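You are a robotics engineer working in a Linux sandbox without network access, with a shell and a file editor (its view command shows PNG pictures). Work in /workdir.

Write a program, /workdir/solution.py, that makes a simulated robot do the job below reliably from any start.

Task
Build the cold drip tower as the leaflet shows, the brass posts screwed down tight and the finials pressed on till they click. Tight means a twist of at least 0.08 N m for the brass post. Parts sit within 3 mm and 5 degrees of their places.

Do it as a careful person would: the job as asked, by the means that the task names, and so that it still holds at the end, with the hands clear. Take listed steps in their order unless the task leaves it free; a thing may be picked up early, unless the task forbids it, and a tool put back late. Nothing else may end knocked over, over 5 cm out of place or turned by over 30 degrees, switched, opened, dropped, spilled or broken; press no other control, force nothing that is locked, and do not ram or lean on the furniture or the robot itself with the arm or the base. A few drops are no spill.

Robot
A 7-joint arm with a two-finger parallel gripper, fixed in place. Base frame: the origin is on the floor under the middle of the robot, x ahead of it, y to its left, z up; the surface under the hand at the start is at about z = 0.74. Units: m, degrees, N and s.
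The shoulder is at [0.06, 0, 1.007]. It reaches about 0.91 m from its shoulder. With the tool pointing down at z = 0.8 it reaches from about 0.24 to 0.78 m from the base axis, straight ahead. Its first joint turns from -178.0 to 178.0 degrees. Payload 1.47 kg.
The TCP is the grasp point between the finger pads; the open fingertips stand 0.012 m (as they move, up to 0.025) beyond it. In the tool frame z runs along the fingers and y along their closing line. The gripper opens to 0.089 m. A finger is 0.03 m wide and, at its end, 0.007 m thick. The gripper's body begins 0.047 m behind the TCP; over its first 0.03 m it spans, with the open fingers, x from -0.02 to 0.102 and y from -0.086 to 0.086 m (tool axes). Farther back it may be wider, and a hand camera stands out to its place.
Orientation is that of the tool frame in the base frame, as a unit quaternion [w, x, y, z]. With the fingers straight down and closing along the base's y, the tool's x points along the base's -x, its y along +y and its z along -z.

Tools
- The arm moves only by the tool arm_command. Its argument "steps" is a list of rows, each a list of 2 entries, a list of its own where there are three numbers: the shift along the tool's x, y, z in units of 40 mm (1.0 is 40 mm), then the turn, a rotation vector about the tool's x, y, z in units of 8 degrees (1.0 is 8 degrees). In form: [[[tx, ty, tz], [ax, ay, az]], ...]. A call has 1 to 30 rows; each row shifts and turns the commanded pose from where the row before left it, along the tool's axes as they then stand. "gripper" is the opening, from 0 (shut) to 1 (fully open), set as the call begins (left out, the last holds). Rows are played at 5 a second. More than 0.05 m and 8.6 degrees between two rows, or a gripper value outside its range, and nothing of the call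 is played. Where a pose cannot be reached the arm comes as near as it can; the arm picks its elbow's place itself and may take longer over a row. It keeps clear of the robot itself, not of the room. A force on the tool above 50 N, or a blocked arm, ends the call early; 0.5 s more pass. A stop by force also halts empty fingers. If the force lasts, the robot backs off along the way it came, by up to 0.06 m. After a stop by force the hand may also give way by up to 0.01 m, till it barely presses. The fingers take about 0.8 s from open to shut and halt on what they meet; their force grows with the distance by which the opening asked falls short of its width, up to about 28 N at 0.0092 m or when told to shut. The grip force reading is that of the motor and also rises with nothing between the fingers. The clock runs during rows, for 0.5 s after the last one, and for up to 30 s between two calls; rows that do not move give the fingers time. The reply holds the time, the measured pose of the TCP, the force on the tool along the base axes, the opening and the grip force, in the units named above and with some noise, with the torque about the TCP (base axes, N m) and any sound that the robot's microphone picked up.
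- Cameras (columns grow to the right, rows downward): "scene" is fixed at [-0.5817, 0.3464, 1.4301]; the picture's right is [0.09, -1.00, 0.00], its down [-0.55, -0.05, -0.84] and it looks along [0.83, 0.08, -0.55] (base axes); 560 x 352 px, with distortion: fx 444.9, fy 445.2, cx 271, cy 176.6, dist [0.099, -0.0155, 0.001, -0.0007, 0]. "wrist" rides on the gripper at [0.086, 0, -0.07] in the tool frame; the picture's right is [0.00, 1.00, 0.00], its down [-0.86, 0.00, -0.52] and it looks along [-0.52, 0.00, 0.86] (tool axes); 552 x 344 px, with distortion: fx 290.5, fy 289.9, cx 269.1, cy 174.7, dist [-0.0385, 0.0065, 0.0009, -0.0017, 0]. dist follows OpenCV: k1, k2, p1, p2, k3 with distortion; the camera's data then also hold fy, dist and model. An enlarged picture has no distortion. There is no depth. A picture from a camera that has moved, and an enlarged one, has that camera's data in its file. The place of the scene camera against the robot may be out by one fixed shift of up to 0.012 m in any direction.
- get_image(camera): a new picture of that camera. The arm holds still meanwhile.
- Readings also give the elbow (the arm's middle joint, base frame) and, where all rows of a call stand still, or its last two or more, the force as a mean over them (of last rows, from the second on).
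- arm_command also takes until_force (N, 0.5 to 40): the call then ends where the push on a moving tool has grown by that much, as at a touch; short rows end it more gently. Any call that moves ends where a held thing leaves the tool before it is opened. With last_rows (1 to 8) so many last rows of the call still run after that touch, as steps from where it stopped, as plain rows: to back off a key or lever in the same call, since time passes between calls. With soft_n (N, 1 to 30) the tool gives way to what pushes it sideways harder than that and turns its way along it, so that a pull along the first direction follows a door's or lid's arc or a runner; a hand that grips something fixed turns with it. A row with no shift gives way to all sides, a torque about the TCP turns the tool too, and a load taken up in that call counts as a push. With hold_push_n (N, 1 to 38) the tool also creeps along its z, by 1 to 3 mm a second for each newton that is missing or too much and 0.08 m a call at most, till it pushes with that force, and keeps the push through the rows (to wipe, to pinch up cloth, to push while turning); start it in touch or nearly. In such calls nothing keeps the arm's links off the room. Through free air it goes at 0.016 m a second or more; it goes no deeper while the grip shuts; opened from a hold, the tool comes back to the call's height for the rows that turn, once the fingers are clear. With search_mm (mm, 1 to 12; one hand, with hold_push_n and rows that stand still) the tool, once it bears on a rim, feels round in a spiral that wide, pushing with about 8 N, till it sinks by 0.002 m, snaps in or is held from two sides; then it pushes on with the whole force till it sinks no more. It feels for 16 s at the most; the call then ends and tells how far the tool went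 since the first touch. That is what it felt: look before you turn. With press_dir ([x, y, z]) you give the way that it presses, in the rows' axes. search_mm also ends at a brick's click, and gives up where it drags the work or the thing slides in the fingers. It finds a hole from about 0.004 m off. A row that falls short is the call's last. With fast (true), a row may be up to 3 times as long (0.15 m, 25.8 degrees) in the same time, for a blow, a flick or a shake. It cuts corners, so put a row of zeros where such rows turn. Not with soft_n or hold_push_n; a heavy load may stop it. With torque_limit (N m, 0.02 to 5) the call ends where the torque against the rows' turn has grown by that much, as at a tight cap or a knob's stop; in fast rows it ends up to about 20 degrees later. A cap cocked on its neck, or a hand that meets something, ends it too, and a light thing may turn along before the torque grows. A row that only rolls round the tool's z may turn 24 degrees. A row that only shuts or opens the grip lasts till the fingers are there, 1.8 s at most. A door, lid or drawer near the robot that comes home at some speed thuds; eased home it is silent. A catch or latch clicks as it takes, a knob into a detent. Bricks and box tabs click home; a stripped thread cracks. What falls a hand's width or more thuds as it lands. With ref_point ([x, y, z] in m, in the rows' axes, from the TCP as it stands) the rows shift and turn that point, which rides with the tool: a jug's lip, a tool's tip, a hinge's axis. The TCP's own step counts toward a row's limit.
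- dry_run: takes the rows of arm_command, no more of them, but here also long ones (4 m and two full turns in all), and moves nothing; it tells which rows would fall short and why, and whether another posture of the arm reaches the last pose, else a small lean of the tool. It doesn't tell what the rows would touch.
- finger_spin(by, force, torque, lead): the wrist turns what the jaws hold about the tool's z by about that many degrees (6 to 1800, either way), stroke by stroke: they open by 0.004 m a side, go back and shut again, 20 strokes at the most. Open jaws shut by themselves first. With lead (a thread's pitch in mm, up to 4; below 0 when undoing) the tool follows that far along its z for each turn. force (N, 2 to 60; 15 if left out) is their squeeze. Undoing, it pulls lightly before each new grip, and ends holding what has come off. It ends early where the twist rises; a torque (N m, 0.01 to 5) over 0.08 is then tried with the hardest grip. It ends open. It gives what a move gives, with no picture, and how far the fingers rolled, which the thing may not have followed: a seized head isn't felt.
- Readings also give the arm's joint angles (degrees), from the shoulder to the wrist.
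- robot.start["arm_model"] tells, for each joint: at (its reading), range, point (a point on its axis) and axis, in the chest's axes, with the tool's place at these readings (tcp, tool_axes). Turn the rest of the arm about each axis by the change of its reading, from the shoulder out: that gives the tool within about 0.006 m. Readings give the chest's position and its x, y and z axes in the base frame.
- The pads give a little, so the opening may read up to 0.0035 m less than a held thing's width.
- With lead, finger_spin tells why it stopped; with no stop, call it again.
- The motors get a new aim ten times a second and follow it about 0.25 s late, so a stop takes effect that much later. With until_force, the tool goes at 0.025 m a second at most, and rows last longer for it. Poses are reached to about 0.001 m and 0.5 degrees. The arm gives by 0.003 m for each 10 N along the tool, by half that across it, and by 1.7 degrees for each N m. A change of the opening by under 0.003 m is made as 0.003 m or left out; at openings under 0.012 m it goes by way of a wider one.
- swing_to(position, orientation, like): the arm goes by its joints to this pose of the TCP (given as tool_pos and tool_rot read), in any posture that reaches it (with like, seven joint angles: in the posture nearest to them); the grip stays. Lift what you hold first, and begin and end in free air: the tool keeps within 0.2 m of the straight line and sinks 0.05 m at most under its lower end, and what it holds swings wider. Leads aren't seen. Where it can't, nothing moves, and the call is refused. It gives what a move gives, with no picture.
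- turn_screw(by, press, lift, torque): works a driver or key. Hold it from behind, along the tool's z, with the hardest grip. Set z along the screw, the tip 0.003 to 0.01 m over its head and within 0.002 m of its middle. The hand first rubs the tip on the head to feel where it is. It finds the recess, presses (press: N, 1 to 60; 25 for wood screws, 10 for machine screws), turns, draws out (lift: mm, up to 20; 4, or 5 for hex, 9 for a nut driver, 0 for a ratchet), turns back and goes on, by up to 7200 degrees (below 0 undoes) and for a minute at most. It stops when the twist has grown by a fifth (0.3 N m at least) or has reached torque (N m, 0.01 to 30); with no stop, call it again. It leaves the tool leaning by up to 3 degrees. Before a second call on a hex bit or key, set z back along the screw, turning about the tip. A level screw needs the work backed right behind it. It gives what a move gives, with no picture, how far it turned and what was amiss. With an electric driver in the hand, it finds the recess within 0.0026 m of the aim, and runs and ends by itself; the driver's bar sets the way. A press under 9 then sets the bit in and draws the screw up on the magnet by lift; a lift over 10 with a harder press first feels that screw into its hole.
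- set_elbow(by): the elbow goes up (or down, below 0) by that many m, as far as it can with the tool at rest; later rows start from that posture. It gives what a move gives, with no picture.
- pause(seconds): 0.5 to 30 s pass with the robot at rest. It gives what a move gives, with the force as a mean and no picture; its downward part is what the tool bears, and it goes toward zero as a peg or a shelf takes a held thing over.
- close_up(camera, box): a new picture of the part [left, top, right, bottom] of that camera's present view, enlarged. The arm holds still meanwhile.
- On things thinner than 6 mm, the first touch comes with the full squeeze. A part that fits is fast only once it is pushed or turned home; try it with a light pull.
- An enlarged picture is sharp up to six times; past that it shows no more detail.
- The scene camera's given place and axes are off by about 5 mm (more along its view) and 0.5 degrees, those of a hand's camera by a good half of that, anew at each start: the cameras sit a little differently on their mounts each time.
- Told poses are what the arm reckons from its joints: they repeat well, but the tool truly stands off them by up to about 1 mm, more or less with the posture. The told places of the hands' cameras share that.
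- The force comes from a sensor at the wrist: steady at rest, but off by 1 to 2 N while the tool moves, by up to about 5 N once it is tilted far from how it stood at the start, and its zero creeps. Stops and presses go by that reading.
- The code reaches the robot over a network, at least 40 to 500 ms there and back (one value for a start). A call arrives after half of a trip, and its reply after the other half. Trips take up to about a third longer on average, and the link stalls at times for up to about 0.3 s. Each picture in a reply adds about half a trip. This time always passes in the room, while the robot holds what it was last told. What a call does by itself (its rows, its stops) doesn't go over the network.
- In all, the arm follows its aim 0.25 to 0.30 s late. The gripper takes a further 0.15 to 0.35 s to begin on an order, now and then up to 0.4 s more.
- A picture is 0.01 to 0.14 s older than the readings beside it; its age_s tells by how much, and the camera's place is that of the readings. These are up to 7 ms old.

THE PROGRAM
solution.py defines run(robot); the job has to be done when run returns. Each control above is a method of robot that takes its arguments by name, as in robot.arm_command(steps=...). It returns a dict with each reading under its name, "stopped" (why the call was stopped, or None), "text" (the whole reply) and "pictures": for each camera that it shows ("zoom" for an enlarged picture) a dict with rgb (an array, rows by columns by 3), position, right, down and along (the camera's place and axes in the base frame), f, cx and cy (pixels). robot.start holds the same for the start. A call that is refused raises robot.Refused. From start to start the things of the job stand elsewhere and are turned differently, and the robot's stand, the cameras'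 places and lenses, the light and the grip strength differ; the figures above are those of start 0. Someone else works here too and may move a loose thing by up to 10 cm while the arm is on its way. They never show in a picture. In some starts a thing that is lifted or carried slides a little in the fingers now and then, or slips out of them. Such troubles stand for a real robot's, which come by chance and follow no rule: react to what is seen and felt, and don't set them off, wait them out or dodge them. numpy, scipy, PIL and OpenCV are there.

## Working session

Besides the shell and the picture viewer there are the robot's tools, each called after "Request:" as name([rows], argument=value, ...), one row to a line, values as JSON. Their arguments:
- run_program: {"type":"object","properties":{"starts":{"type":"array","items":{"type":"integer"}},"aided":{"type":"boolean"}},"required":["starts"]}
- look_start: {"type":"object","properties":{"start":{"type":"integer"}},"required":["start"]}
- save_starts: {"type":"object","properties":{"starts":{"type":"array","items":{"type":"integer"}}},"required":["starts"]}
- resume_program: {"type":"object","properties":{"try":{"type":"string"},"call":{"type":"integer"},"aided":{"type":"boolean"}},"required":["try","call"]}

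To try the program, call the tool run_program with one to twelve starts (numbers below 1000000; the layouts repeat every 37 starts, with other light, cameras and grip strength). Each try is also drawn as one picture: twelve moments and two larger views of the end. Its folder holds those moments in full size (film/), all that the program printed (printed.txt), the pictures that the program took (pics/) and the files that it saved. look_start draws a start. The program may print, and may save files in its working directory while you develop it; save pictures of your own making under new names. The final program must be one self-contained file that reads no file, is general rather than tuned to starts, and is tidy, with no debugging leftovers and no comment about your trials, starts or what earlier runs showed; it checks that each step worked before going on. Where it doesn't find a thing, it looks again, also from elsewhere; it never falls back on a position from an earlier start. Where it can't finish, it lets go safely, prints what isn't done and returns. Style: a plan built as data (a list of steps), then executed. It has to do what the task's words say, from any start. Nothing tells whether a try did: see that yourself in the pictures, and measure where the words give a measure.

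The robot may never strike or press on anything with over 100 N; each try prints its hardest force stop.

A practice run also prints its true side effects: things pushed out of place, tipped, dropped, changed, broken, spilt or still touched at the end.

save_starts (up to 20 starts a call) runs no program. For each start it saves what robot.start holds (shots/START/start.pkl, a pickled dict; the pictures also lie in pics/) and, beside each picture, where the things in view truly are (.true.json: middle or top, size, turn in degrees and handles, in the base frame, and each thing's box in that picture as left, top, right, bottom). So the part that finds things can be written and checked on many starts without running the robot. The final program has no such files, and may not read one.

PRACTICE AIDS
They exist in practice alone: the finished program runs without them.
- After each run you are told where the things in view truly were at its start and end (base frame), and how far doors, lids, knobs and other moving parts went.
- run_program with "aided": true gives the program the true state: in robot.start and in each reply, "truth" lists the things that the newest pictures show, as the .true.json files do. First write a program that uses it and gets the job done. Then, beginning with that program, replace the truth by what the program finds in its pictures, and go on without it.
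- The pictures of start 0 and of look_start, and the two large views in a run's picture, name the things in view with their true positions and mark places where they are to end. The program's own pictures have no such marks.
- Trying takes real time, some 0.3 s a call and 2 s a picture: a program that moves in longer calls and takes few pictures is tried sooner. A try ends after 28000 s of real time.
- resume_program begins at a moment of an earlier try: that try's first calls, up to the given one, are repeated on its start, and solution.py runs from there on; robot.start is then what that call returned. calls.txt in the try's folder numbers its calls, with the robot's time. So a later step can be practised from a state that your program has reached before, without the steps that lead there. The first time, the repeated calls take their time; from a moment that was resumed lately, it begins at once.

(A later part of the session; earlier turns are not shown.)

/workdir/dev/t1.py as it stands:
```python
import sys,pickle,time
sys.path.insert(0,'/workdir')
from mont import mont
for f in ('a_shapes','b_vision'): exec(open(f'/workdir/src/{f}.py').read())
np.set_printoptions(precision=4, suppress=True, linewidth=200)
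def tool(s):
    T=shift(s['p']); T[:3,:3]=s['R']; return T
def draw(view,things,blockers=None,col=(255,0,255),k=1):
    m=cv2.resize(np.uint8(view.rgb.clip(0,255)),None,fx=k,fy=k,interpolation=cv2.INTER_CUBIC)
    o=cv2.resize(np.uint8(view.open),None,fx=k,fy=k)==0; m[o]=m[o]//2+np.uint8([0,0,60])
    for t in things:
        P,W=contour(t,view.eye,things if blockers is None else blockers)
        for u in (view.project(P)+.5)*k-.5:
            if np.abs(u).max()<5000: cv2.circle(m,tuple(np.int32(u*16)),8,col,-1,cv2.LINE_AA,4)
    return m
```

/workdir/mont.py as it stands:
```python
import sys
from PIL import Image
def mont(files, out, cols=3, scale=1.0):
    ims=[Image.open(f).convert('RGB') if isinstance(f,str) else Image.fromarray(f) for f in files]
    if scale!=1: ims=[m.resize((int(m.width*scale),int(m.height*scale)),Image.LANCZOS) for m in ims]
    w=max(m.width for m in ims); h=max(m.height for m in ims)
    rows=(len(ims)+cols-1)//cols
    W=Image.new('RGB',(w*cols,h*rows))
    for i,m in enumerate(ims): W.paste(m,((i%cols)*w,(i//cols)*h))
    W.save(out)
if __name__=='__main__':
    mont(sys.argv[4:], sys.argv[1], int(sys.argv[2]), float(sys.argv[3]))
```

```bash
cd /workdir && cat src/e_holds.py src/f_job.py
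```

```text
# ---------------------------------------------------------------- choosing how to hold a part

# A grip, in mm: where on the part the fingers close (along the frame's y), the width there, how far the
# fingertips pass that place, how much wider they open, and what it costs to choose it.
Grip = namedtuple("Grip", "frame width bite spare cost", defaults=[11, 0])


def at(height, out=0):
    return shift(np.array([out, 0, height]) * MM)


MAKESHIFT = 8  # a grip that costs this much only serves to get a part out of a corner
YOKE_GRIPS = [Grip(at(7, 47), 26, 4), Grip(at(7, 47) @ turn(Z, 180), 26, 4)]
GRIPS = {
    "brass post": [Grip(at(73), 18, 10), Grip(at(48), 18, 6, 8, 2), Grip(at(20), 18, 6, 8, 2)],
    "black post": [Grip(at(90), 18, 10), Grip(at(56), 18, 6, 8, 2), Grip(at(20), 18, 6, 8, 2)],
    "walnut yoke": YOKE_GRIPS,
    "maple yoke": YOKE_GRIPS,
    "flask": [Grip(at(67.5), 40, 4.5), Grip(at(36), 56, 10, cost=0.5)],
    "brew cylinder": [Grip(at(56), 54, 11)],
    "sieve": [Grip(at(40), 54, 4), Grip(at(12), 44, 6, cost=2)],
    "spreader": [Grip(at(13.5), 48, 4)],
    "finial": [Grip(at(19), 21, 6), Grip(at(14.5) @ turn(X, 90), 29, 3.5, 7, MAKESHIFT),
               *(Grip(at(height) @ turn(X, side * slant), width, 3.5, 7, MAKESHIFT + 1)
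                 for height, slant, width in ((12.2, 30, 27.8), (13, 60, 31.5)) for side in (-1, 1))],
    "valve": [Grip(at(36), 38, 4.5)],
    "water cylinder": [Grip(at(56), 58, 11)],
    "lid": [Grip(at(22), 20, 6), Grip(at(10), 58, 3.5, cost=0.5)],
}
BACK_OFF = 0.07


@dataclass(eq=False)
class Hold:
    """The tool's pose in a part's frame; the pinch in the tool's frame; the opening on the part, and round it."""
    pose: np.ndarray
    pinch: np.ndarray
    width: float
    wide: float
    cost: float

    @classmethod
    def of(cls, grip, lean=0, aside=0):
        width, bite = grip.width * MM, grip.bite * MM * max(0.7, abs(np.cos(np.radians(lean))))
        pinch = shift([-aside * MM, 0, fingertip(width) - bite])
        pose = grip.frame @ turn(Y, lean) @ turn(X, 180) @ inverse(pinch)
        end_on = abs(np.cos(np.radians(angle(pose[:3, :3] @ (Z - X), Z)))) ** 8
        return cls(pose, pinch, width, width + grip.spare * MM, grip.cost + 0.06 * abs(aside) + 2 * end_on)

    @cached_property
    def balls(self):
        return np.vstack([hand_balls(self.width), hand_balls(self.wide)])

    def fits(self, shape):
        """Whether nothing but the pads touches the part."""
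        balls = hand_balls(self.width)
        return (shape.distance(carry(self.pose, balls[:, :3])) - balls[:, 3]).min() > -0.0008

    def sunk(self, shape, down, width):
        """The hold after the part has slid that way, in the tool's frame, to a place of that width."""
        trials = [replace(self, pose=self.pose @ shift(-length * down), width=width, wide=width + 0.011)
                  for length in np.arange(0, 0.06, 0.001)]
        return next((trial for trial in trials if trial.fits(shape)), trials[-1])


@cache
def holds(kind):
    choice = [Hold.of(*variant) for variant in product(GRIPS[kind], range(-180, 180, 15), (0, -10, 10))]
    return [hold for hold in choice if hold.fits(SHAPES[kind])]


def twins(thing):
    """The poses that look like the thing's; for a lying thing, the first has its y axis level."""
    pose = thing.pose
    if not thing.shape.period and abs(pose[2, 2]) < 0.999:
        pose = pose @ turn(Z, np.degrees(np.arctan2(pose[2, 1], pose[2, 0])))
    return np.array([pose @ turn(Z, spin) for spin in range(0, 360, thing.shape.period or 10)])


def shortfall(values, enough):
    return ((1 - values / enough).clip(0) ** 2).sum(-1)


def tilt_cost(tools):
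    return (angle(tools[:, :3, 2], -Z) / 35) ** 2


Way = namedtuple("Way", "cost hold source grasp target release")


class Planner:
    """Finds holds that are within reach and clear of all other things, both where a part is and where it goes."""

    def __init__(self, arm, things):
        self.arm, self.things = arm, things
        self.station = cache(self.station)

    def costs(self, tools, hold, thing):
        """The cost of each pose of the tool, with the ways to it and from it; infinite where one is blocked."""
        obstacles = [other for other in self.things if other is not thing]
        backs = [shift(-share * BACK_OFF * Z) for share in (0.3, 0.65, 1)]
        paths = [tools @ back for back in backs] + [shift(rise * Z) @ tools for rise in (0.015, 0.04, 0.08, 0.14)]
        paths += [shift(rise * Z) @ paths[2] for rise in (0.04, 0.09)]
        costs, free = np.full(len(tools), np.inf), np.arange(len(tools))
        for poses in (tools[None], np.array([tools, *paths])):
            count = len(poses)
            joints, reached, gap = gaps(self.arm, poses[:, free].reshape(-1, 4, 4), hold.balls, obstacles)
            joints, gap = joints.reshape(count, len(free), 7), gap.reshape(count, len(free), -1).min(0)
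            room = np.minimum(joints - Arm.LOWEST, Arm.HIGHEST - joints).min(0)
            good = reached.reshape(count, -1).all(0) & (gap.min(1) > 0.0003) & (room[:, 6] > 180 - Arm.ROLL_LIMIT)
            values = (4 * shortfall(gap[:, :1], 0.003) + 3 * shortfall(gap[:, 1:], 0.012)
                      + 2 * shortfall(room[:, [0, 1, 3, 4, 5]], 15) + 0.5 * (joints[0, :, 6] / 160) ** 2)[good]
            free = free[good]
            if not len(free):
                return costs
        costs[free] = values + tilt_cost(tools[free])
        return costs

    def station(self, thing, hold):
        """The cost and the tool's pose of the best way to have the thing in that hold (None: it is in the hand)."""
        if thing is None:
            return 0, None
        tools = twins(thing) @ hold.pose
        tools = tools[tools[:, 2, 2] < 0.3]
        costs = self.costs(tools, hold, thing) if len(tools) else [np.inf]
        best = np.argmin(costs)
        return costs[best], tools[best] if np.isfinite(costs[best]) else None

    def transfer(self, sources, choice, targets):
        """The best way from one of the sources to one of the targets in one of the holds, or None."""
        def least(things, hold):
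            return min(0 if thing is None else tilt_cost(twins(thing) @ hold.pose).min() for thing in things)

        best = Way(np.inf, *[None] * 5)
        bounds = {hold: hold.cost + least(sources, hold) + least(targets, hold) for hold in choice if targets}
        for hold in sorted(bounds, key=bounds.get):
            if bounds[hold] > best.cost:
                break
            target = min(targets, key=lambda thing: self.station(thing, hold)[0])
            cost, release = self.station(target, hold)
            for source in sources if release is not None else ():
                more, grasp = self.station(source, hold)
                if hold.cost + cost + more < best.cost:
                    best = Way(hold.cost + cost + more, hold, source, grasp, target, release)
        return best if best.hold else None

    def way(self, sources, choice, goal, parkings):
        """The way to the goal, or to a parking place from which the part can go on in another hold; or None."""
        firm = [hold for hold in holds(goal.kind) if hold.cost < MAKESHIFT]
        if way := self.transfer(sources, [hold for hold in choice if hold.cost < MAKESHIFT], [goal]):
            return way
        choice = [hold for hold in choice if any(self.station(source, hold)[0] < np.inf for source in sources)]
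        targets = [goal]
        for _ in range(2):
            places = parkings[:]
            while way := self.transfer(sources, choice, places):
                if self.transfer([way.target], firm, targets):
                    return way
                places.remove(way.target)
            targets = [place for place in parkings if choice and self.transfer([place], firm, [goal])]
        return None

    def parkings(self, kind, top):
        """Poses in which a part could rest at the roomiest places of the table."""
        spots = grid(top.corners.min(0), top.corners.max(0), 0.02, TABLE + 0.01)
        room = np.min([2 * top.inset(spots), *(thing.distance(spots) - 0.15 * thing.shape.height
                                               for thing in self.things)], axis=0)
        room = room.clip(None, 0.09) - 0.3 * np.abs(norm(spots - self.arm.foot) - 0.47)
        shape, places = SHAPES[kind], []
        for _ in range(2):
            spot = spots[room.argmax()] - 0.01 * Z
            room[norm(spots - spot) < 0.15] = -1
            places += [Thing(kind, shift(spot) @ turn(Z, yaw) @ shape.resting(tilt))
                       for tilt in shape.stable_tilts[kind == "valve":] for yaw in shape.yaws(tilt, 45)]
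        return [place for place in places if not any(overlap(place, thing) for thing in self.things)]


# ---------------------------------------------------------------- the plan

# Lengths in mm: the height of the part's foot in the finished tower, how far it slides over or into the part
# that it goes onto, and how far it may still stand proud after the step.
Step = namedtuple("Step", "action kind corner height onto depth proud", defaults=[0])
PLAN = [
    *(step for corner in range(3) for step in (Step("put", "brass post", corner, 24, "base", 13, 8),
                                               Step("screw", "brass post", corner, 24, "base", 13))),
    Step("put", "flask", None, 24, "base", 6),
    Step("put", "walnut yoke", None, 112, "brass post", 23),
    Step("put", "brew cylinder", None, 109, "walnut yoke", 15),
    Step("put", "sieve", None, 144, "brew cylinder", 34),
    Step("put", "spreader", None, 179, "sieve", 8),
    *(Step("put", "black post", corner, 124, "brass post", 11) for corner in range(3)),
    Step("put", "maple yoke", None, 229, "black post", 23),
    *(step for corner in range(3) for step in (Step("put", "finial", corner, 241, "black post", 11, 5),
                                               Step("press", "finial", corner, 241, "black post", 11))),
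    Step("put", "valve", None, 211, "maple yoke", 30),
    Step("put", "water cylinder", None, 250, "valve", 10),
    Step("put", "lid", None, 311, "water cylinder", 7),
]
ATTEMPTS = 10
TIGHT = 0.12
TOUCH = 5

# Rings of views round the robot: radius, azimuths, slant, distance.
SURVEY = [(0.64, np.linspace(-66, 106, 8), -10, 0.43), (0.25, np.linspace(95, -55, 6), 22, 0.5)]
# Views of the base that show how the camera sits on its mount: azimuth, slant, distance, shift to the side.
CALIBRATION = [(145, 50, 0.3, 0.05), (-145, 8, 0.28, -0.05), (-120, 31, 0.25, 0.07), (-60, 31, 0.35, -0.12),
               (0, 31, 0.25, -0.05), (60, 31, 0.35, 0.12), (120, 31, 0.25, 0)]
# Rounds of a search: the least agreement, and whether things are taken to stand as usual, to lie, or to lean.
ROUNDS = [(0.7, 0), (0.55, 0), (0.55, 1), (SEEN, 1), (SEEN, 2), (0.45, 0)]
STRICT_ROUNDS = [(0.7, 0), (0.7, 1)]


def describe(step):
    return f"{step.action} the {step.kind}" + ("" if step.corner is None else f" at corner {step.corner + 1}")


class Blocked(Trouble):
    """The hand can't get there; nothing has moved."""


class Workplace:
    """What stands where and what the hand holds; moves and looks that keep this up to date."""

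    def __init__(self, robot):
        self.hand = Hand(robot)
        self.arm = self.hand.arm
        self.things, self.done = [], {}
        self.faults = self.surveys = 0
        self.top = self.held = self.hold = self.taken = self.doubt = self.refuge = None

    @property
    def base(self):
        for thing in self.things:
            if thing.kind == "base":
                return thing
        raise Trouble("the base isn't found")

    @property
    def tower(self):
        return [self.base, *dict.fromkeys(self.done.values())]

    def loose(self, kind):
        return [thing for thing in self.things if thing.kind == kind and thing not in self.done.values()]

    def lacking(self, kind):
        return KINDS[kind].count - sum(thing.kind == kind for thing in [*self.things, self.held] if thing)

    def besides(self, *things):
        return [thing for thing in [*self.things, self.held] if thing and thing not in things]

    def forget(self, thing):
        self.things.remove(thing)
        self.done = {step: part for step, part in self.done.items() if part is not thing}

    def bearing(self, point):
        return np.degrees(np.arctan2(*(point - self.arm.foot)[1::-1]))

    def surprise(self, point, words):
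        """The trouble to raise when things near the point need a new look."""
        self.doubt = np.r_[point[:2], TABLE]
        return Trouble(words)

    # ---- moving

    def check_grip(self):
        """Follows the held part with the tool. One that has slipped is gone, or caught again where it is thinner."""
        part, hand = self.held, self.hand
        if not part:
            return
        part.pose = hand.tool @ inverse(self.hold.pose)
        if hand.opening < self.hold.width - 0.006:
            hand.call("pause", seconds=1)
            log('   LOST', part.kind, part.middle, 'foot', round(part.skin[:, 2].min() - TABLE, 3), 'inset', round(self.top.inset(part.middle), 3), 'from tower', round(norm((part.middle - self.base.middle)[:2]), 3), 'opening', hand.opening)  #DEV
            if hand.opening < 0.004:
                self.held = None
                raise self.surprise(part.middle, f"the {part.kind} slipped out of the fingers")
            self.hold = self.hold.sunk(part.shape, unit(-hand.tool[2, :3] * (X + Z)), hand.opening + 0.001)
            self.taken, part.pose = (self.hold, hand.tool), hand.tool @ inverse(self.hold.pose)
            raise Trouble(f"the {part.kind} slid through the fingers")

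    def move(self, legs, **options):
        stopped = self.hand.follow(legs, **options)["stopped"]
        self.check_grip()
        if stopped:
            raise self.surprise(self.hand.tool[:3, 3], f"the arm was stopped ({stopped})")

    def slide(self, goal, stride=0.02):
        """Goes straight to the goal and makes sure that it is there."""
        for enough in (0.0005, 0.0008, 0.002, 0.003):
            miss = max(norm(self.hand.tool[:3, 3] - goal[:3, 3]), 0.001 * norm(rotation_vector(self.hand.tool, goal)))
            if miss < enough:
                return
            if enough > 0.001:
                log('   slide miss', round(miss, 4), self.hand.joints)  #DEV
                self.hand.raise_elbow()
            self.move([[self.hand.tool, goal]], stride=stride)
        raise Trouble("the arm fell short")

    def feel(self, goal, force, stride=0.004):
        """Goes toward the goal till it meets that force; returns how far short of it the tool has stayed."""
        way = unit(goal[:3, 3] - self.hand.tool[:3, 3])
        self.hand.follow([[self.hand.tool, goal]], stride, until_force=force)
        self.check_grip()
        return (goal[:3, 3] - self.hand.tool[:3, 3]) @ way

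    def withdraw(self):
        """Goes back the way it came, if the hand is among things."""
        if self.refuge is not None:
            refuge, self.refuge = self.refuge, None
            self.move([[self.hand.tool, refuge]], stride=0.012)

    def hazard(self, legs):
        """How much could go wrong if the held part fell on the way: from high up, near the edge, onto the tower."""
        tools = np.array([pose for leg in legs for pose in paced(leg, 0.01)])
        places = (tools @ inverse(self.hold.pose))[:, :3, 3]
        over = norm((places - self.base.middle)[:, :2]) < 0.11
        return ((places[:, 2] - TABLE + 0.02) * (1 + 8 * np.exp(-self.top.inset(places) / 0.05) + 2 * over)).sum()

    def carrying_route(self, goal):
        """The least hazardous way for the held part: direct, or low to some place beside the tower first."""
        start, arm = self.hand.tool, self.arm
        load = carry(inverse(self.hold.pose), self.held.shape.skin)
        balls = np.vstack([hand_balls(self.hand.opening), np.pad(load, ((0, 0), (0, 1)))])
        floor = 0.09 if any(map(self.lacking, KINDS)) else 0.025
        routes = [route(arm, start, self.hand.joints, goal, balls, self.things, floor)]
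        for azimuth in range(0, 360, 45) if goal[2, 3] > start[2, 3] + 0.08 else ():
            spot = self.base.middle + 0.18 * turn(Z, azimuth)[:3, 0]
            via = shift(spot - carry(goal, load).mean(0) + 0.04 * Z) @ goal
            if first := route(arm, start, self.hand.joints, via, balls, self.things, floor):
                via = first[1][-1]
                second = route(arm, via, arm.solve(via[None])[0][0], goal, balls, self.things, floor)
                routes.append(second and first[:2] + second)
        return min(filter(None, routes), key=self.hazard, default=None)

    def travel(self, goal, opening=0.0):
        """Goes to the goal over all that stands in the way; an empty hand takes that opening."""
        self.withdraw()
        hand = self.hand
        balls = hand_balls(hand.opening if self.held else opening)
        column = np.array([shift(rise * Z) @ goal for rise in (0, 0.03, 0.06)])
        if gaps(self.arm, column, balls, self.things)[2].min() < 0:
            raise Blocked("there is no room for the hand")
        legs = self.carrying_route(goal) if self.held else route(
            self.arm, hand.tool, hand.joints, goal, np.vstack([balls, hand_balls(hand.opening)]), self.things,
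            0.16 if self.loose("leaflet") else 0.27)
        if legs is None:
            raise Blocked("there is no free way for the hand")
        if self.held: log('   carry', len(legs), round(self.hazard(legs), 2))  #DEV
        hand.raise_elbow()
        self.move(legs[:-1], stride=0.03 if self.held else 0.045)
        hand.raise_elbow()
        if not self.held:
            hand.grip(opening)
        self.move([[hand.tool, goal]], stride=0.03)

    # ---- looking

    def wide_view(self):
        view = self.hand.wide_view()
        return view.without([self.held]) if self.held else view

    def views_from(self, choices, take):
        """A view from the first free pose of each choice."""
        views = []
        for poses in choices:
            for pose in poses:
                try:
                    self.travel(pose)
                except Blocked:
                    continue
                views.append(take())
                break
        return views

    def survey(self, offset):
        return self.views_from(
            ([self.hand.looking(self.arm.foot + radius * turn(Z, azimuth)[:3, 0], azimuth, slant, distance + more)
              for more in (0, 0.06, 0.12)]
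             for radius, azimuths, slant, distance in SURVEY for azimuth in azimuths + offset), self.wide_view)

    def views_round(self, point, slants, take):
        return self.views_from(
            ([self.hand.looking(point, self.bearing(point) + share * azimuth, slant, distance) @ shift(-0.04 * X)
              for share, slant, distance in product((1, 1.4, 0.5), slants, (0.32, 0.4, 0.48))]
             for azimuth in (-110, 0, 110)), take)

    def calibrate(self):
        """Finds the camera's true place on the hand, and with it the base's studs."""
        base, hand = self.base, self.hand
        views = self.views_from(
            ([hand.looking(base.middle, self.bearing(base.middle) + azimuth, slant * share, distance) @ shift(side * Y)
              for share in (1, 0.6)] for azimuth, slant, distance, side in CALIBRATION),
            lambda: hand.view([base], 0.02))
        for reaches in ((8, 6, 4, 3, 2), (2, 1.5, 1, 0.8, 0.6)):
            hand.mount = hand.mount @ fit([base], views, freedom((5, 5, 0), (0, 0, 5)), reaches=reaches,
                                          mount_spread=freedom((4, 4, 4), (0.5, 0.5, 0.5)))
            base.pose = max((base.pose @ turn(Z, yaw) for yaw in range(-60, 60, 3)),
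                            key=lambda pose: agreement(Thing("base", pose), views)[0])
        log('calibrated', len(views), agreement(base, views), hand.mount[:3, 3] * 1000, rotation_vector(np.eye(4), hand.mount))  #DEV
        if len(views) < 3 or agreement(base, views)[0] < 0.7:
            self.things.remove(base)
            hand.mount = np.eye(4)
            raise Trouble("the base isn't seen clearly")

    def search(self, kinds, views, centre, radius, rounds):
        """Adds the lacking things that the views show."""
        for (least, oddness), kind in product(rounds, kinds):
            if self.lacking(kind) and not (oddness and (SHAPES[kind].period or kind == "cup")):
                tilts = [USUAL_TILTS.get(kind, [0]), SHAPES[kind].stable_tilts, range(12, 180, 12)][oddness]
                rises = (-0.024, -0.012, 0, 0.01) if oddness == 2 else (0,)
                search = Search(kind, views, self.top, self.things, fallen=oddness > 0)
                self.things += search.find(centre, radius, tilts, self.lacking(kind), least, rises)
                log(' search', kind, least, oddness, self.lacking(kind), [round(float(v), 2) for v, _ in search.matches[:6]])  #DEV

    def begin(self):
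        for offset in (0, 12, -6):
            views = self.survey(offset)
            self.top, self.things = Tabletop(views), []
            self.search(["base", "leaflet"], views, self.arm.foot, 0.95, ROUNDS)
            try:
                self.calibrate()
            except Trouble as trouble:
                print(f"Looking again: {trouble}.")
                continue
            for view in views:
                view.pose = view.told @ self.hand.mount
            for leaflet in self.loose("leaflet"):
                fit([leaflet], views, LEVEL)
            self.search(KINDS, views, self.arm.foot, 0.95, ROUNDS)
            dump('survey', views, self)  #DEV
            return
        raise Trouble("the base isn't found")

    def confirm(self, thing, views):
        """Whether the views show a loose thing about where it was; its pose is brought up to date."""
        trial, others = copy(thing), self.besides(thing)
        realign(trial, views, others, 0.008)
        value = settle(trial, views, others, 3, 0.3)
        log('   confirm', thing.kind, round(value, 2), (trial.middle - thing.middle) * 1000)  #DEV
        if value > FAINT:
            realign(trial, views, others, 0.002)
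            thing.pose = trial.pose
        return value > FAINT

    def follow_tower(self, views):
        """Brings the place of the base, and of all that is built on it, up to date."""
        tower, others = self.tower, self.besides(*self.tower)

        def moved(pose):
            return [Thing(thing.kind, pose @ inverse(tower[0].pose) @ thing.pose) for thing in tower]

        def likeness(pose):
            parts = moved(pose)
            return np.mean([agreement(part, views, parts + others, slack=0.002)[0] for part in parts[:4]])

        trial = moved(tower[0].pose)
        fit(trial, views, LEVEL, others)
        if likeness(trial[0].pose) < SEEN:
            for base in Search("base", views, self.top, others).find(tower[0].middle, 0.15, [0], 1, FAINT):
                place = shift(base.middle - tower[0].middle) @ tower[0].pose
                trial = moved(max((place @ turn(Z, yaw) for yaw in range(-60, 60, 3)), key=likeness))
                fit(trial, views, LEVEL, others)
        log('   tower', round(likeness(trial[0].pose), 2), (trial[0].middle - self.base.middle) * 1000, rotation_vector(self.base.pose, trial[0].pose))  #DEV
        if likeness(trial[0].pose) > SEEN:
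            for thing, seen in zip(tower, trial):
                thing.pose = seen.pose

    def check_things(self, views):
        """Forgets the things that the views should show and don't."""
        if in_sight(self.base, views, []) > 1.5:
            self.follow_tower(views)
        for thing in self.besides(self.held, self.base):
            if in_sight(thing, views, self.besides(thing)) > 1.2:
                if thing in self.done.values():
                    there = agreement(thing, views, self.things, slack=0.002)[0] > GONE
                    log('   built', thing.kind, agreement(thing, views, self.things, slack=0.002))  #DEV
                else:
                    there = self.confirm(thing, views)
                if not there:
                    self.forget(thing)
```

```bash
cd /workdir && cat src/g_build.py src/h_run.py; cat dev/hooks.py dev/none.py dev/roll.py
```

```text
class Job(Workplace):
    """The actions of the plan, and what to do when one of them goes wrong."""

    def goal(self, step):
        corner = np.eye(4) if step.corner is None else CORNERS[step.corner]
        return Thing(step.kind, self.base.pose @ corner @ shift(step.height * MM * Z))

    def part(self, step):
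        """The part that an earlier step has put where this one works."""
        return next(part for put, part in self.done.items() if (put.kind, put.corner) == (step.kind, step.corner))

    def in_place(self, thing, step):
        goal = self.goal(step)
        off = (thing.pose[:3, 3] - goal.pose[:3, 3]) / MM
        turned = min(angle(thing.pose[:3, 0], twin[:3, 0]) for twin in twins(goal)) if goal.shape.period else 0
        return (norm(off[:2]) < 3 and -3.5 < off[2] < step.proud + 3
                and max(turned, angle(thing.pose[:3, 2], Z)) < 4 + step.proud)

    # ---- close looks

    def sighting(self, step, views, others):
        """The part as the views show it at or over its place, or None."""
        part = self.goal(step)
        rises = np.outer(np.arange(-2, step.depth + 6), MM * Z)
        values = agreement(part, views, others, rises, 0.0015) - 3 * norm(rises)
        part.pose = shift(rises[values.argmax()]) @ part.pose
        fit([part], views, freedom((0.7, 0.7, 2), (1.5, 1.5, 1.5)), others)
        value = agreement(part, views, others)[0]
        log('   sighting', step.kind, round(value, 2), (part.pose[:3, 3] - self.goal(step).pose[:3, 3]) * 1000, round(angle(part.pose[:3, 2], Z), 1))  #DEV
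        return part if value > (FAINT if self.in_place(part, step) else 0.55) else None

    def check_part(self, step, part):
        """Withdraws and makes sure that the part has stayed in its place."""
        self.withdraw()
        view = self.hand.view([part])
        seen = self.sighting(step, [view], self.besides(part))
        show(f'check', view, [seen or part], self)  #DEV
        if not (seen and self.in_place(seen, step)):
            raise self.surprise(part.middle, f"the {step.kind} isn't seen in its place")
        part.pose = shift(seen.pose[:3, 3] - part.pose[:3, 3]) @ part.pose

    def seat(self, step):
        """The part's place, corrected by a close look at the tower there."""
        goal, tower = self.goal(step), self.tower
        under = [thing for thing in tower if thing.kind == step.onto and norm((thing.middle - goal.middle)[:2]) < 0.02]
        for thing in under:
            goal.pose[:2, 3] = (goal.pose[:2, 3] + thing.pose[:2, 3]) / 2
        view = self.hand.view([goal], 0.045)
        seen = [copy(thing) for thing in tower]
        others = self.besides(*tower)
        fit(seen, [view], freedom((0.6, 0.6, 0.4), (0, 0, 0.4)), others)
        values = [agreement(thing, [view], others + seen, fewest=0.12)[0] for thing in seen]
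        goal.pose[:2] = (seen[0].pose @ inverse(tower[0].pose) @ goal.pose)[:2]
        log('   seat', np.sort(values)[:-4:-1], (goal.middle - self.goal(step).middle) * 1000)  #DEV
        show('seat', view, seen, self, others + seen)  #DEV
        if max(values) < FAINT:
            raise self.surprise(self.base.middle, "the tower isn't seen where it was")
        return goal

    def measure_hold(self):
        """Brings the hold up to date, if the part is seen clearly in the fingers."""
        tool, (hold, first) = self.hand.tool, self.taken
        part = Thing(self.held.kind, tool @ inverse(hold.pose))
        view = self.hand.view([part], 0.02)
        downs = -np.linspace(tool[2, :3], first[2, :3], 1 + int(angle(tool[2, :3], first[2, :3]) / 20))
        seen, value = slid(part, view, tool @ hold.pinch, unit(downs * (X + Z)) @ tool[:3, :3].T)
        log('   in hand', round(value, 2), (seen.middle - part.middle) * 1000, Rotation.from_matrix(tool[:3, :3].T @ seen.pose[:3, :3] @ part.pose[:3, :3].T @ tool[:3, :3]).as_rotvec(degrees=True).round(1))  #DEV
        self.held = part; show('hand', view, [seen], self, [])  #DEV
        if value > FAINT:
            self.hold = replace(hold, pose=inverse(seen.pose) @ tool)
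        self.check_grip()

    def release_pose(self, target):
        """The tool's pose, turned least from the present one, that has the held part as the target is."""
        poses = twins(target)
        if not target.shape.period:
            lean = Rotation.align_vectors(target.pose[:3, 2], self.held.pose[:3, 2])[0].as_matrix()
            poses[:, :3, :3] = lean @ self.held.pose[:3, :3]
        return min(poses @ self.hold.pose, key=lambda tool: norm(rotation_vector(self.hand.tool, tool)))

    # ---- taking and leaving

    def close_in(self, tool):
        hover = tool @ shift(-BACK_OFF * Z)
        self.slide(hover)
        self.refuge = hover
        if self.feel(tool, TOUCH, 0.005) > 0.003:
            raise self.surprise(tool[:3, 3], "the fingers met something on their way")
        self.slide(tool)

    def pick(self, way):
        thing, hold, hand = way.source, way.hold, self.hand
        hover, views = way.grasp @ shift(-BACK_OFF * Z), []
        flat = angle((hover @ hand.camera)[:3, 3] - thing.middle, Z) > 55
        self.travel(shift(0.09 * flat * Z) @ hover, hold.wide)
        if flat:
            views.append(hand.view([thing], 0.02))
            self.slide(hover)
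        views.append(hand.view([thing], 0.02))
        found = self.confirm(thing, views) and agreement(thing, views[-1:], self.besides(thing))[0] > FAINT
        show(f'pick', views[-1], [thing], self)  #DEV
        if not found:
            self.forget(thing)
            raise self.surprise(thing.middle, f"the {thing.kind} isn't seen where it was")
        tools = twins(thing) @ hold.pose
        grasp = min(tools, key=lambda tool: norm(rotation_vector(way.grasp, tool)))
        if np.isinf(Planner(self.arm, self.things).costs(grasp[None], hold, thing)[0]):
            raise Trouble(f"the {thing.kind} needs another hold")
        self.close_in(grasp)
        hand.grip(0)
        log('   gripped', round(hand.opening, 4), hold.width, hand.reading['force'])  #DEV
        if not -0.005 < hand.opening - hold.width < 0.002:
            hand.grip(hold.wide)
            raise self.surprise(thing.middle, f"the fingers didn't close on the {thing.kind} as meant")
        self.forget(thing)
        self.held, self.hold, self.refuge = Thing(thing.kind, hand.tool @ inverse(hold.pose)), hold, None
        self.taken, self.faults = (hold, hand.tool), 0
        self.move([[hand.tool, shift(0.025 * Z) @ hand.tool]], stride=0.006)

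    def let_go(self, pose):
        """Opens the fingers; the part is then taken to rest in that pose."""
        part, self.held = Thing(self.held.kind, pose), None
        self.things.append(part)
        self.hand.grip(self.hold.wide)
        self.refuge = self.hand.tool @ shift(-BACK_OFF * Z)
        return part

    def park(self, target, release):
        self.travel(shift(0.03 * Z) @ release)
        self.measure_hold()
        release = self.release_pose(target)
        self.slide(shift(0.02 * Z) @ release)
        if self.feel(shift(-0.008 * Z) @ release, TOUCH) > 0.014:
            raise self.surprise(target.middle, "something lies where the part was to rest")
        self.let_go(target.pose)
        self.withdraw()

    def set_aside(self):
        """Lays what is held on a free part of the table: at rest if the hold allows it, else as it is held."""
        planner, held = Planner(self.arm, self.things), self.held
        places = planner.parkings(held.kind, self.top)
        lowest = np.r_[held.middle[:2], held.skin[:, 2].min()]
        as_held = [Thing(held.kind, shift(np.r_[place.middle[:2], TABLE + rise] - lowest) @ held.pose)
                   for place in places[:1] + places[-1:] for rise in (0, 0.005)]
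        way = planner.transfer([None], [self.hold], places) or planner.transfer([None], [self.hold], as_held)
        if not way:
            raise Trouble(f"there is no room to lay the {held.kind} down")
        self.park(way.target, way.release)

    def way_to(self, goal, without=None):
        """How the held part, or else a loose one of the goal's kind, can go toward the goal; or None."""
        planner = Planner(self.arm, self.besides(self.held, without))
        parkings = planner.parkings(goal.kind, self.top)
        if self.held:
            return planner.way([None], [self.hold], goal, parkings)
        return planner.way([part for part in self.loose(goal.kind) if part is not without], holds(goal.kind), goal,
                           parkings)

    def roll_clear(self, part):
        """Rolls a lying part a little away from what it lies against, under the shut fingertips."""
        shape, side = part.shape, 0.01 * unit(np.cross(part.pose[:3, 2], Z))
        away = min((side, -side), key=lambda way: sum(shortfall(other.distance(part.skin + way), 0.02)
                                                      for other in self.besides(part)))
        over = at(0.45 * shape.height / MM, shape.radius / MM + 8) @ turn(Y, 90) @ turn(Z, 90)
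        tool = self.reach(part, Hold.of(Grip(over, 0, 0, 0)))
        self.close_in(tool)
        if self.feel(shift(-0.013 * Z) @ tool, 3, 0.002) > 0.001:
            self.move([[self.hand.tool, shift(2 * away) @ self.hand.tool]], stride=0.002, hold_push_n=4)
            part.pose = shift(away) @ part.pose
        self.doubt = part.middle

    def make_room(self, goal):
        """Lays aside what is held, or a loose part that is in the hand's way; failing that, rolls the part clear."""
        if self.held:
            return self.set_aside()
        planner, parts = Planner(self.arm, self.things), self.loose(goal.kind)
        for near in (thing for kind in GRIPS for thing in self.loose(kind)):
            if any(0 < norm(near.middle - part.middle) < 0.15 for part in parts) and self.way_to(goal, without=near):
                if way := planner.transfer([near], holds(near.kind), planner.parkings(near.kind, self.top)):
                    self.pick(way)
                    return self.park(way.target, way.release)
        for part in parts:
            if abs(part.pose[2, 2]) < 0.2:
                return self.roll_clear(part)

    def insert(self, step, release):
        hand, over = self.hand, shift((step.depth + 5) * MM * Z)
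        self.travel(shift(0.022 * Z) @ over @ release)
        for _ in range(2):
            self.measure_hold()
            goal, planned = self.seat(step), release
            release = self.release_pose(goal)
            self.slide(over @ release, 0.01)
            if norm(release[:3, 3] - planned[:3, 3]) < 0.003:
                break
        self.refuge, beyond = hand.tool, shift(-0.008 * Z) @ release
        proud = self.feel(beyond, TOUCH, 0.003) / MM - 8
        log('   touch', round(proud, 1), (hand.tool[:3, 3] - release[:3, 3]) * 1000, hand.reading['force'], hand.reading['stopped'])  #DEV
        if missed := proud > step.depth - 3 > step.proud:
            hand.call("arm_command", steps=[hand.STILL] * 5, hold_push_n=8, search_mm=4,
                      press_dir=(-hand.tool[2, :3]).tolist())
            self.check_grip()
            proud = (hand.tool[2, 3] - release[2, 3]) / MM
            log('   searched', round(proud, 1), (hand.tool[:3, 3] - release[:3, 3]) * 1000, hand.reading['force'], hand.reading['stopped'])  #DEV
        for force in (12, 20):
            if step.proud + 1.5 < proud < step.depth - 3:
                proud = self.feel(shift((release[2, 3] - 0.01 - hand.tool[2, 3]) * Z) @ hand.tool, force, 0.003) / MM - 10
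                log('   pushed', round(proud, 1), (hand.tool[:3, 3] - release[:3, 3]) * 1000, hand.reading['force'], hand.reading['stopped'])  #DEV
        if not -6 < proud < step.depth - 3:
            raise Trouble(f"the {step.kind} didn't go home")
        if step.corner is None and not missed:
            self.slide(shift(proud * MM * Z) @ release)
            log('   centred', (hand.tool[:3, 3] - release[:3, 3]) * 1000, hand.reading['force'])  #DEV
        return self.let_go(shift(np.clip(proud, 0, step.proud) * MM * Z) @ goal.pose)

    def reach(self, part, hold):
        """Hovers over a part of the tower; returns the tool's pose for that hold."""
        tool = Planner(self.arm, self.things).station(part, hold)[1]
        if tool is None:
            raise self.surprise(part.middle, f"there is no room for the hand at the {part.kind}")
        self.travel(tool @ shift(-BACK_OFF * Z), hold.wide)
        return tool

    # ---- the actions of the plan

    def put(self, step):
        if self.held and (self.faults > 1 or self.held.kind != step.kind):
            self.set_aside()
        for part in self.loose(step.kind):
            if self.in_place(part, step):
                return part
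        for _ in range(3):
            if not (self.held or self.loose(step.kind)):
                raise self.surprise(self.base.middle, f"no {step.kind} is found")
            goal = self.goal(step)
            if not (way := self.way_to(goal)):
                self.make_room(goal)
                raise Trouble(f"there was no room to take the {step.kind} to its place")
            log('  way', round(way.cost, 2), 'to goal' if way.target is goal else 'to parking', 'tilts', [t is not None and round(angle(t[:3, 2], -Z)) for t in (way.grasp, way.release)], way.hold.width)  #DEV
            if not self.held:
                self.pick(way)
            if way.target is goal:
                part = self.insert(step, way.release)
                self.check_part(step, part)
                return part
            self.park(way.target, way.release)
        raise Trouble(f"the {step.kind} can't be turned the right way up")

    def screw(self, step):
        post, hold, hand = self.part(step), Hold.of(GRIPS[step.kind][0]), self.hand
        tool = self.reach(post, hold)
        tool[:2, 3] = self.seat(step).middle[:2]
        self.close_in(tool)
        for _ in range(3):
            reply = hand.call("finger_spin", by=1800, lead=1.25, torque=TIGHT, force=20)
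            hand.asked = None
            log('   spin', reply['stopped'], (hand.tool[:3, 3] - tool[:3, 3]) * 1000, reply.get('fingers rolled'))  #DEV
            if tight := "rose to the torque" in reply["text"]:
                break
        hand.grip(hold.wide)
        self.refuge = hand.tool @ shift(-BACK_OFF * Z)
        if not tight:
            raise self.surprise(post.middle, "the post doesn't get tight")
        self.check_part(step, post)
        return post

    def press(self, step):
        finial, hand = self.part(step), self.hand
        tool = self.reach(finial, Hold.of(Grip(at(finial.shape.height / MM + 8), 0, 0, 0)))
        self.close_in(tool)
        if self.feel(shift(-0.016 * Z) @ tool, TOUCH, 0.002) < 0.002:
            raise self.surprise(finial.middle, "the fingertips didn't meet the finial")
        log('   on finial', round((hand.tool[2, 3] - fingertip(0) - self.goal(step).pose[2, 3] - finial.shape.height) * 1000, 1))  #DEV
        for push in ({"steps": [hand.STILL] * 8, "hold_push_n": 24}, {"steps": [hand.STILL] * 8, "hold_push_n": 38},
                     {"steps": [[[0, 0, 0.025], [0, 0, 0]]] * 2 + [hand.STILL] * 3}):
            reply = hand.call("arm_command", **push)
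            log('   pressed', round((hand.tool[2, 3] - fingertip(0) - self.goal(step).pose[2, 3] - finial.shape.height) * 1000, 1), hand.reading['force'])  #DEV
            if norm(reply["force"]) < 12:
                raise self.surprise(finial.middle, "the fingertips slid off the finial")
            if "snap" in reply["text"]:
                break
        self.check_part(step, finial)
        return finial

    # ---- carrying out the plan

    def take_stock(self, step, views, centre, radius, rounds):
        """Brings all that the views show up to date; the step's part is also looked for at its place."""
        self.check_things(views)
        goal = self.goal(step)
        if placed := in_sight(goal, views, []) > 1.2:
            for thing in self.things[:]:
                if thing.kind == step.kind and norm(thing.middle - goal.middle) < 0.04:
                    self.forget(thing)
        self.search(KINDS, views, centre, radius, rounds[:1])
        if placed and self.lacking(step.kind) and (part := self.sighting(step, views, self.things)):
            if not any(overlap(part, thing) for thing in self.loose(step.kind)):
                self.things.append(part)
        self.search(KINDS, views, centre, radius, rounds[1:])
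        dump(f'again{self.hand.calls}', views, self, centre=centre)  #DEV

    def look_again(self, step):
        """Looks round the place in doubt and, if the step's part isn't found there, over the whole table."""
        centre, self.doubt, slants = self.doubt, None, (22, 0, -22)
        if norm(centre - self.base.middle) < 0.15:
            centre[2], slants = (TABLE + self.goal(step).middle[2]) / 2, (40, 22, 0)
        views = self.views_round(centre, slants, self.wide_view)
        self.take_stock(step, views, centre, 0.25, STRICT_ROUNDS if self.faults > 2 else ROUNDS)
        if self.lacking(step.kind):
            self.surveys += 1
            self.take_stock(step, self.survey(7 * (self.surveys % 3 - 1)), self.arm.foot, 0.95, ROUNDS)

    def inspect(self):
        """Looks at the finished tower; a part that has left its place counts as not put."""
        views = self.views_round(self.base.middle + 0.16 * Z, (50, 35, 20), lambda: self.hand.view(self.tower))
        dump('final', views, self)  #DEV
        self.check_things(views)

    def carry_out(self, plan):
        attempts = Counter()
        while step := next((step for step in plan if step not in self.done), None):
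            attempts[step] += 1
            if attempts[step] > ATTEMPTS:
                return
            log('STEP', describe(step), 't', self.hand.reading['t'], 'real', round(time.time() - _T0), 'calls', self.hand.calls)  #DEV
            try:
                self.withdraw()
                if self.doubt is not None:
                    self.look_again(step)
                if all(earlier in self.done for earlier in plan[:plan.index(step)]):
                    self.done[step] = getattr(self, step.action)(step)
                if len(self.done) == len(PLAN):
                    self.inspect()
            except Trouble as trouble:
                print(f"Trying to {describe(step)}: {trouble}.")
                log('TROUBLE', trouble)  #DEV
                self.faults += 1
                if self.faults > 1 and self.doubt is None:
                    self.doubt = self.base.middle
            save(self)  #DEV

    def stand_clear(self):
        """Lets go of what is held, on the table or else on what is below, and takes the hand away."""
        with suppress(Trouble):
            if self.held:
                self.set_aside()
        with suppress(Trouble):
            if self.held:
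                self.feel(shift((TABLE - self.hand.tool[2, 3]) * Z) @ self.hand.tool, TOUCH)
                self.let_go(self.held.pose)
            self.withdraw()


def run(robot):
    job = Job(robot)
    try:
        job.begin()
        save(job)  #DEV
        job.carry_out(PLAN)
    except Trouble as trouble:
        print(f"Can't begin: {trouble}.")
    job.stand_clear()
    left = [describe(step) for step in PLAN if step not in job.done]
    print(f"Not done: {'; '.join(left)}." if left else "The tower is built.")
    log('END', left[:1], 'real', round(time.time() - _T0), 'cpu', round(time.process_time()), 'rss', resource.getrusage(resource.RUSAGE_SELF).ru_maxrss // 1024)  #DEV


import pickle, time, resource, os
np.set_printoptions(precision=2, suppress=True, linewidth=200)
_T0 = time.time()
_LOG = open('log.txt', 'w')
_N = [0]
_NAMES = {'amber flask': 'flask', 'steel sieve': 'sieve', 'china spreader': 'spreader', 'drip valve': 'valve', 'walnut lid': 'lid', 'brass finial': 'finial'}
def log(*a): print(*a, file=_LOG, flush=True)
def packview(v): return dict(png=cv2.imencode('.png', v.rgb)[1], f=v.f, centre=v.centre, told=v.told, pose=v.pose, open=np.packbits(v.open))
def dump(name, views, job, **more):
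    pickle.dump(dict(views=[packview(v) for v in views], things=[(t.kind, t.pose) for t in job.things], mount=job.hand.mount,
                     corners=job.top.corners, colour=job.top.colour, start={k: v for k, v in job.hand.robot.start.items() if k != 'pictures'},
                     held=job.held and (job.held.kind, job.held.pose), tool=job.hand.tool, truth=job.hand.reading.get('truth'),
                     done=[(tuple(s), job.things.index(t)) for s, t in job.done.items()], **more), open(f'{name}.pkl', 'wb'))
def show(name, view, things, job, blockers=None):
    _N[0] += 1
    os.makedirs('v', exist_ok=True)
    name = f'v/{_N[0]:03d}_{name}_{things[0].kind.replace(" ", "")}'
    dump(name, [view], job, subject=[(t.kind, t.pose) for t in things])
    m = view.rgb.copy()
    for t in things:
        P, W = contour(t, view.eye, job.besides() if blockers is None else blockers)
        for u in view.project(P)[::2]:
            if np.abs(u).max() < 5000: cv2.circle(m, tuple(np.int32(u * 16)), 8, (255, 0, 255), -1, cv2.LINE_AA, 4)
        near = [k for k in job.hand.reading.get('truth') or [] if _NAMES.get(k['name'], k['name']) == t.kind and 'centre' in k]
        if near and name.count('seat') == 0:
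            k = min(near, key=lambda k: norm(k['centre'] - t.middle))
            log('      truth-est', name, (k['centre'] - t.middle) * 1000, 'tilt', k.get('tilt'), round(angle(t.pose[:3, 2], Z), 1))
    cv2.imwrite(name + '.jpg', m[..., ::-1])
def save(job):
    os.makedirs('s', exist_ok=True)
    pickle.dump(dict(things=[(t.kind, t.pose) for t in job.things], mount=job.hand.mount, corners=job.top.corners, colour=job.top.colour,
                     held=job.held and (job.held.kind, job.held.pose), hold=job.hold and (job.hold.pose, job.hold.pinch, job.hold.width, job.hold.wide, 0), first=job.taken and job.taken[1], doubt=job.doubt, refuge=job.refuge,
                     start=job.hand.robot.start, calls=job.hand.calls,
                     done=[(tuple(s), job.things.index(t)) for s, t in job.done.items()]), open(f's/{job.hand.calls}.pkl', 'wb'))
def restore(robot, path):
    d = pickle.load(open(path, 'rb'))
    now = robot.start
    class R:
        start, Refused = d['start'], robot.Refused
        def __getattr__(s, k): return getattr(robot, k)
    job = Job(R())
    job.hand.reading = {**d['start'], **now}
    job.hand.mount, job.hand.calls = d['mount'], d['calls']
    job.top = Tabletop.__new__(Tabletop); job.top.corners, job.top.colour = d['corners'], d['colour']
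    job.things = [Thing(k, p) for k, p in d['things']]
    job.done = {Step(*s): job.things[i] for s, i in d['done']}
    job.held, job.hold, job.doubt, job.refuge = d['held'] and Thing(*d['held']), d['hold'] and Hold(*d['hold']), d['doubt'], d['refuge']
    job.taken = job.hold, d['first']
    job.hand.call('pause', seconds=0.5)
    return job

def run(robot):
    job = Job(robot); job.begin()
    rack = job.loose('rack')[0]; sh = SHAPES['brass post']
    planner = Planner(job.arm, job.things)
    places = []
    for k, (half, ax) in enumerate(((0.1, 0), (0.095, 1))):
        for s in (-1, 1):
            n = s * rack.pose[:3, ax]
            for along in (-0.03, 0, 0.03):
                p = rack.pose[:3, 3] + n * (half + 0.027) + along * np.cross(Z, n)
                for flip in (90, -90):
                    t = Thing('brass post', shift(p) @ turn(Z, np.degrees(np.arctan2(n[1], n[0])) + flip) @ sh.resting(90))
                    if job.top.inset(t.middle) > 0.08 and not any(overlap(t, o, -0.012) for o in job.things): t.n = n; places.append(t)
    way = planner.transfer(job.loose('brass post'), holds('brass post'), places)
    log('lay', len(places), way and way.cost)
    job.pick(way); job.park(way.target, way.release)
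    part = job.things[-1]; n = way.target.n
    tool = job.reach(part, Hold.of(Grip(at(50, 17), 0, 0, 0), 90))
    t0 = shift(0.03 * n - 0.021 * Z) @ tool
    job.slide(shift(0.03 * Z) @ t0); job.slide(t0)
    job.feel(shift(-0.034 * n) @ t0, 3, 0.003)
    job.slide(shift(0.01 * n) @ job.hand.tool); job.slide(shift(0.08 * Z) @ job.hand.tool)
    job.forget(part); job.doubt = part.middle
    for other in job.loose('brass post'): other.kind = 'black post'
    KINDS['brass post'] = KINDS['brass post']._replace(count=1); KINDS['black post'] = KINDS['black post']._replace(count=5)
    job.check_things = (lambda f: lambda views: [job.confirm(t, views) for t in job.loose('brass post')])(job.check_things)
    job.carry_out(PLAN[:1])
    job.stand_clear()
```

```bash
cd /workdir && cat /tmp/t1.py; cat dev/ov.py; cat dev/ed.py dev/lg.sh; ls runs/017_start12 runs/017_start12/v | head -40; nproc; free -m
```

```text
import sys; sys.argv=sys.argv[:1]
exec(open('/workdir/dev/ov.py').read())
def log(*a): pass
rng=np.random.default_rng(0); R={}
F=sorted(glob.glob('/workdir/runs/017_start1[2347]/v/*_pick_*.pkl'))
for f in F:
    v,S,K,d=subject(f); t=S[0]
    w=Workplace.__new__(Workplace); w.held=None; w.things=[k for k in K if norm(k.middle-t.middle)>1e-6]
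    if agreement(t,[v],w.things)[0]<0.5: continue
    row=[]
    for r in (0,0.006,0.025,0.05):
        q=Thing(t.kind,shift(r*turn(Z,rng.uniform(0,360))[:3,0])@t.pose); ok=w.confirm(q,[v])
        row.append(norm(q.middle-t.middle)*1000 if ok else -1)
    R.setdefault(t.kind,[]).append(row)
for k,r in R.items(): r=np.array(r); print(k,len(r),'max err',r[:,:2].max(0).round(1),'missed',(r[:,:2]<0).sum(0),'false',(r[:,2:]>3).sum(0))
exec(open('/workdir/dev/prof.py').read())
def overlay(f,size=440,refit=True,gamma=0.6):
    v,S,K,d=subject(f); t=S[0]
    if refit:
        fit([t],[v],LEVEL if '_pick_' in f else freedom((1,1,1),(1,1,1)))
    u=v.project(t.skin); c=(u.min(0)+u.max(0))/2; r=np.ptp(u,axis=0).max()*0.56; k=size/(2*r)
    M=np.array([[k,0,size/2-k*c[0]],[0,k,size/2-k*c[1]]])
    m=cv2.warpAffine(np.uint8(255*(v.rgb/255.)**gamma),M,(size,size),flags=cv2.INTER_CUBIC)
    P,W=contour(t,v.eye,[],2000)
    for p in v.project(P)*k+M[:,2]: cv2.circle(m,tuple(np.int32(p*16)),10,(255,0,255),-1,cv2.LINE_AA,4)
    cv2.putText(m,f.split('start')[1][:-4]+' %.2f'%agreement(t,[v])[0],(3,12),0,.4,(0,0,255),1)
    return m
def sheet(ims,cols):
    while len(ims)%cols: ims.append(ims[0]*0)
    cv2.imwrite('/tmp/m.png',np.vstack([np.hstack(ims[i:i+cols]) for i in range(0,len(ims),cols)])[...,::-1])
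if __name__=='__main__' and len(sys.argv)>1:
    sheet([overlay(os.path.abspath(f)) for f in sys.argv[1:]],3)
import re
def sub(f,a,b):
    f='/workdir/src/'+[x for x in __import__('os').listdir('/workdir/src') if x.startswith(f) and x.endswith('.py')][0]
    s=open(f).read(); assert s.count(a)==1,(f,a,s.count(a)); open(f,'w').write(s.replace(a,b))
def between(f,a,b,new):
    """replace from the start of a up to (not including) b"""
    f='/workdir/src/'+[x for x in __import__('os').listdir('/workdir/src') if x.startswith(f) and x.endswith('.py')][0]
    s=open(f).read(); assert s.count(a)==1,(f,a,s.count(a)); i=s.index(a); j=s.index(b,i+1) if b else len(s); open(f,'w').write(s[:i]+new+s[j:])
#!/bin/bash
# lg.sh RUN [from-pattern] [n]
grep -v "^ search\|slide miss\|^joint\|^elbow\|^chest\|^strokes\|^stopped\|^fing\|^open\|^ft_\|truth-est" /workdir/runs/$1/log.txt | sed -n "/${2:-.}/,\$p" | sed 's/stopped in row [0-9]*: the force on the tool changed.*/F/; s/  */ /g; s/0000000[0-9]*//' | cut -c1-190 | head -${3:-60}
runs/017_start12:
calls.txt
film.png
final.pkl
log.txt
printed.txt
s
solution.py
survey.pkl
v

runs/017_start12/v:
001_pick_brasspost.jpg
001_pick_brasspost.pkl
002_hand_brasspost.jpg
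002_hand_brasspost.pkl
003_seat_base.jpg
003_seat_base.pkl
004_check_brasspost.jpg
004_check_brasspost.pkl
005_seat_base.jpg
005_seat_base.pkl
006_check_brasspost.jpg
006_check_brasspost.pkl
007_pick_brasspost.jpg
007_pick_brasspost.pkl
008_hand_brasspost.jpg
008_hand_brasspost.pkl
009_seat_base.jpg
009_seat_base.pkl
010_check_brasspost.jpg
010_check_brasspost.pkl
011_seat_base.jpg
011_seat_base.pkl
012_check_brasspost.jpg
012_check_brasspost.pkl
013_pick_brasspost.jpg
013_pick_brasspost.pkl
014_hand_brasspost.jpg
014_hand_brasspost.pkl
2
               total        used        free      shared  buff/cache   available
Mem:            3984         279        3794          13          70        3705
Swap:              0           0           0
```

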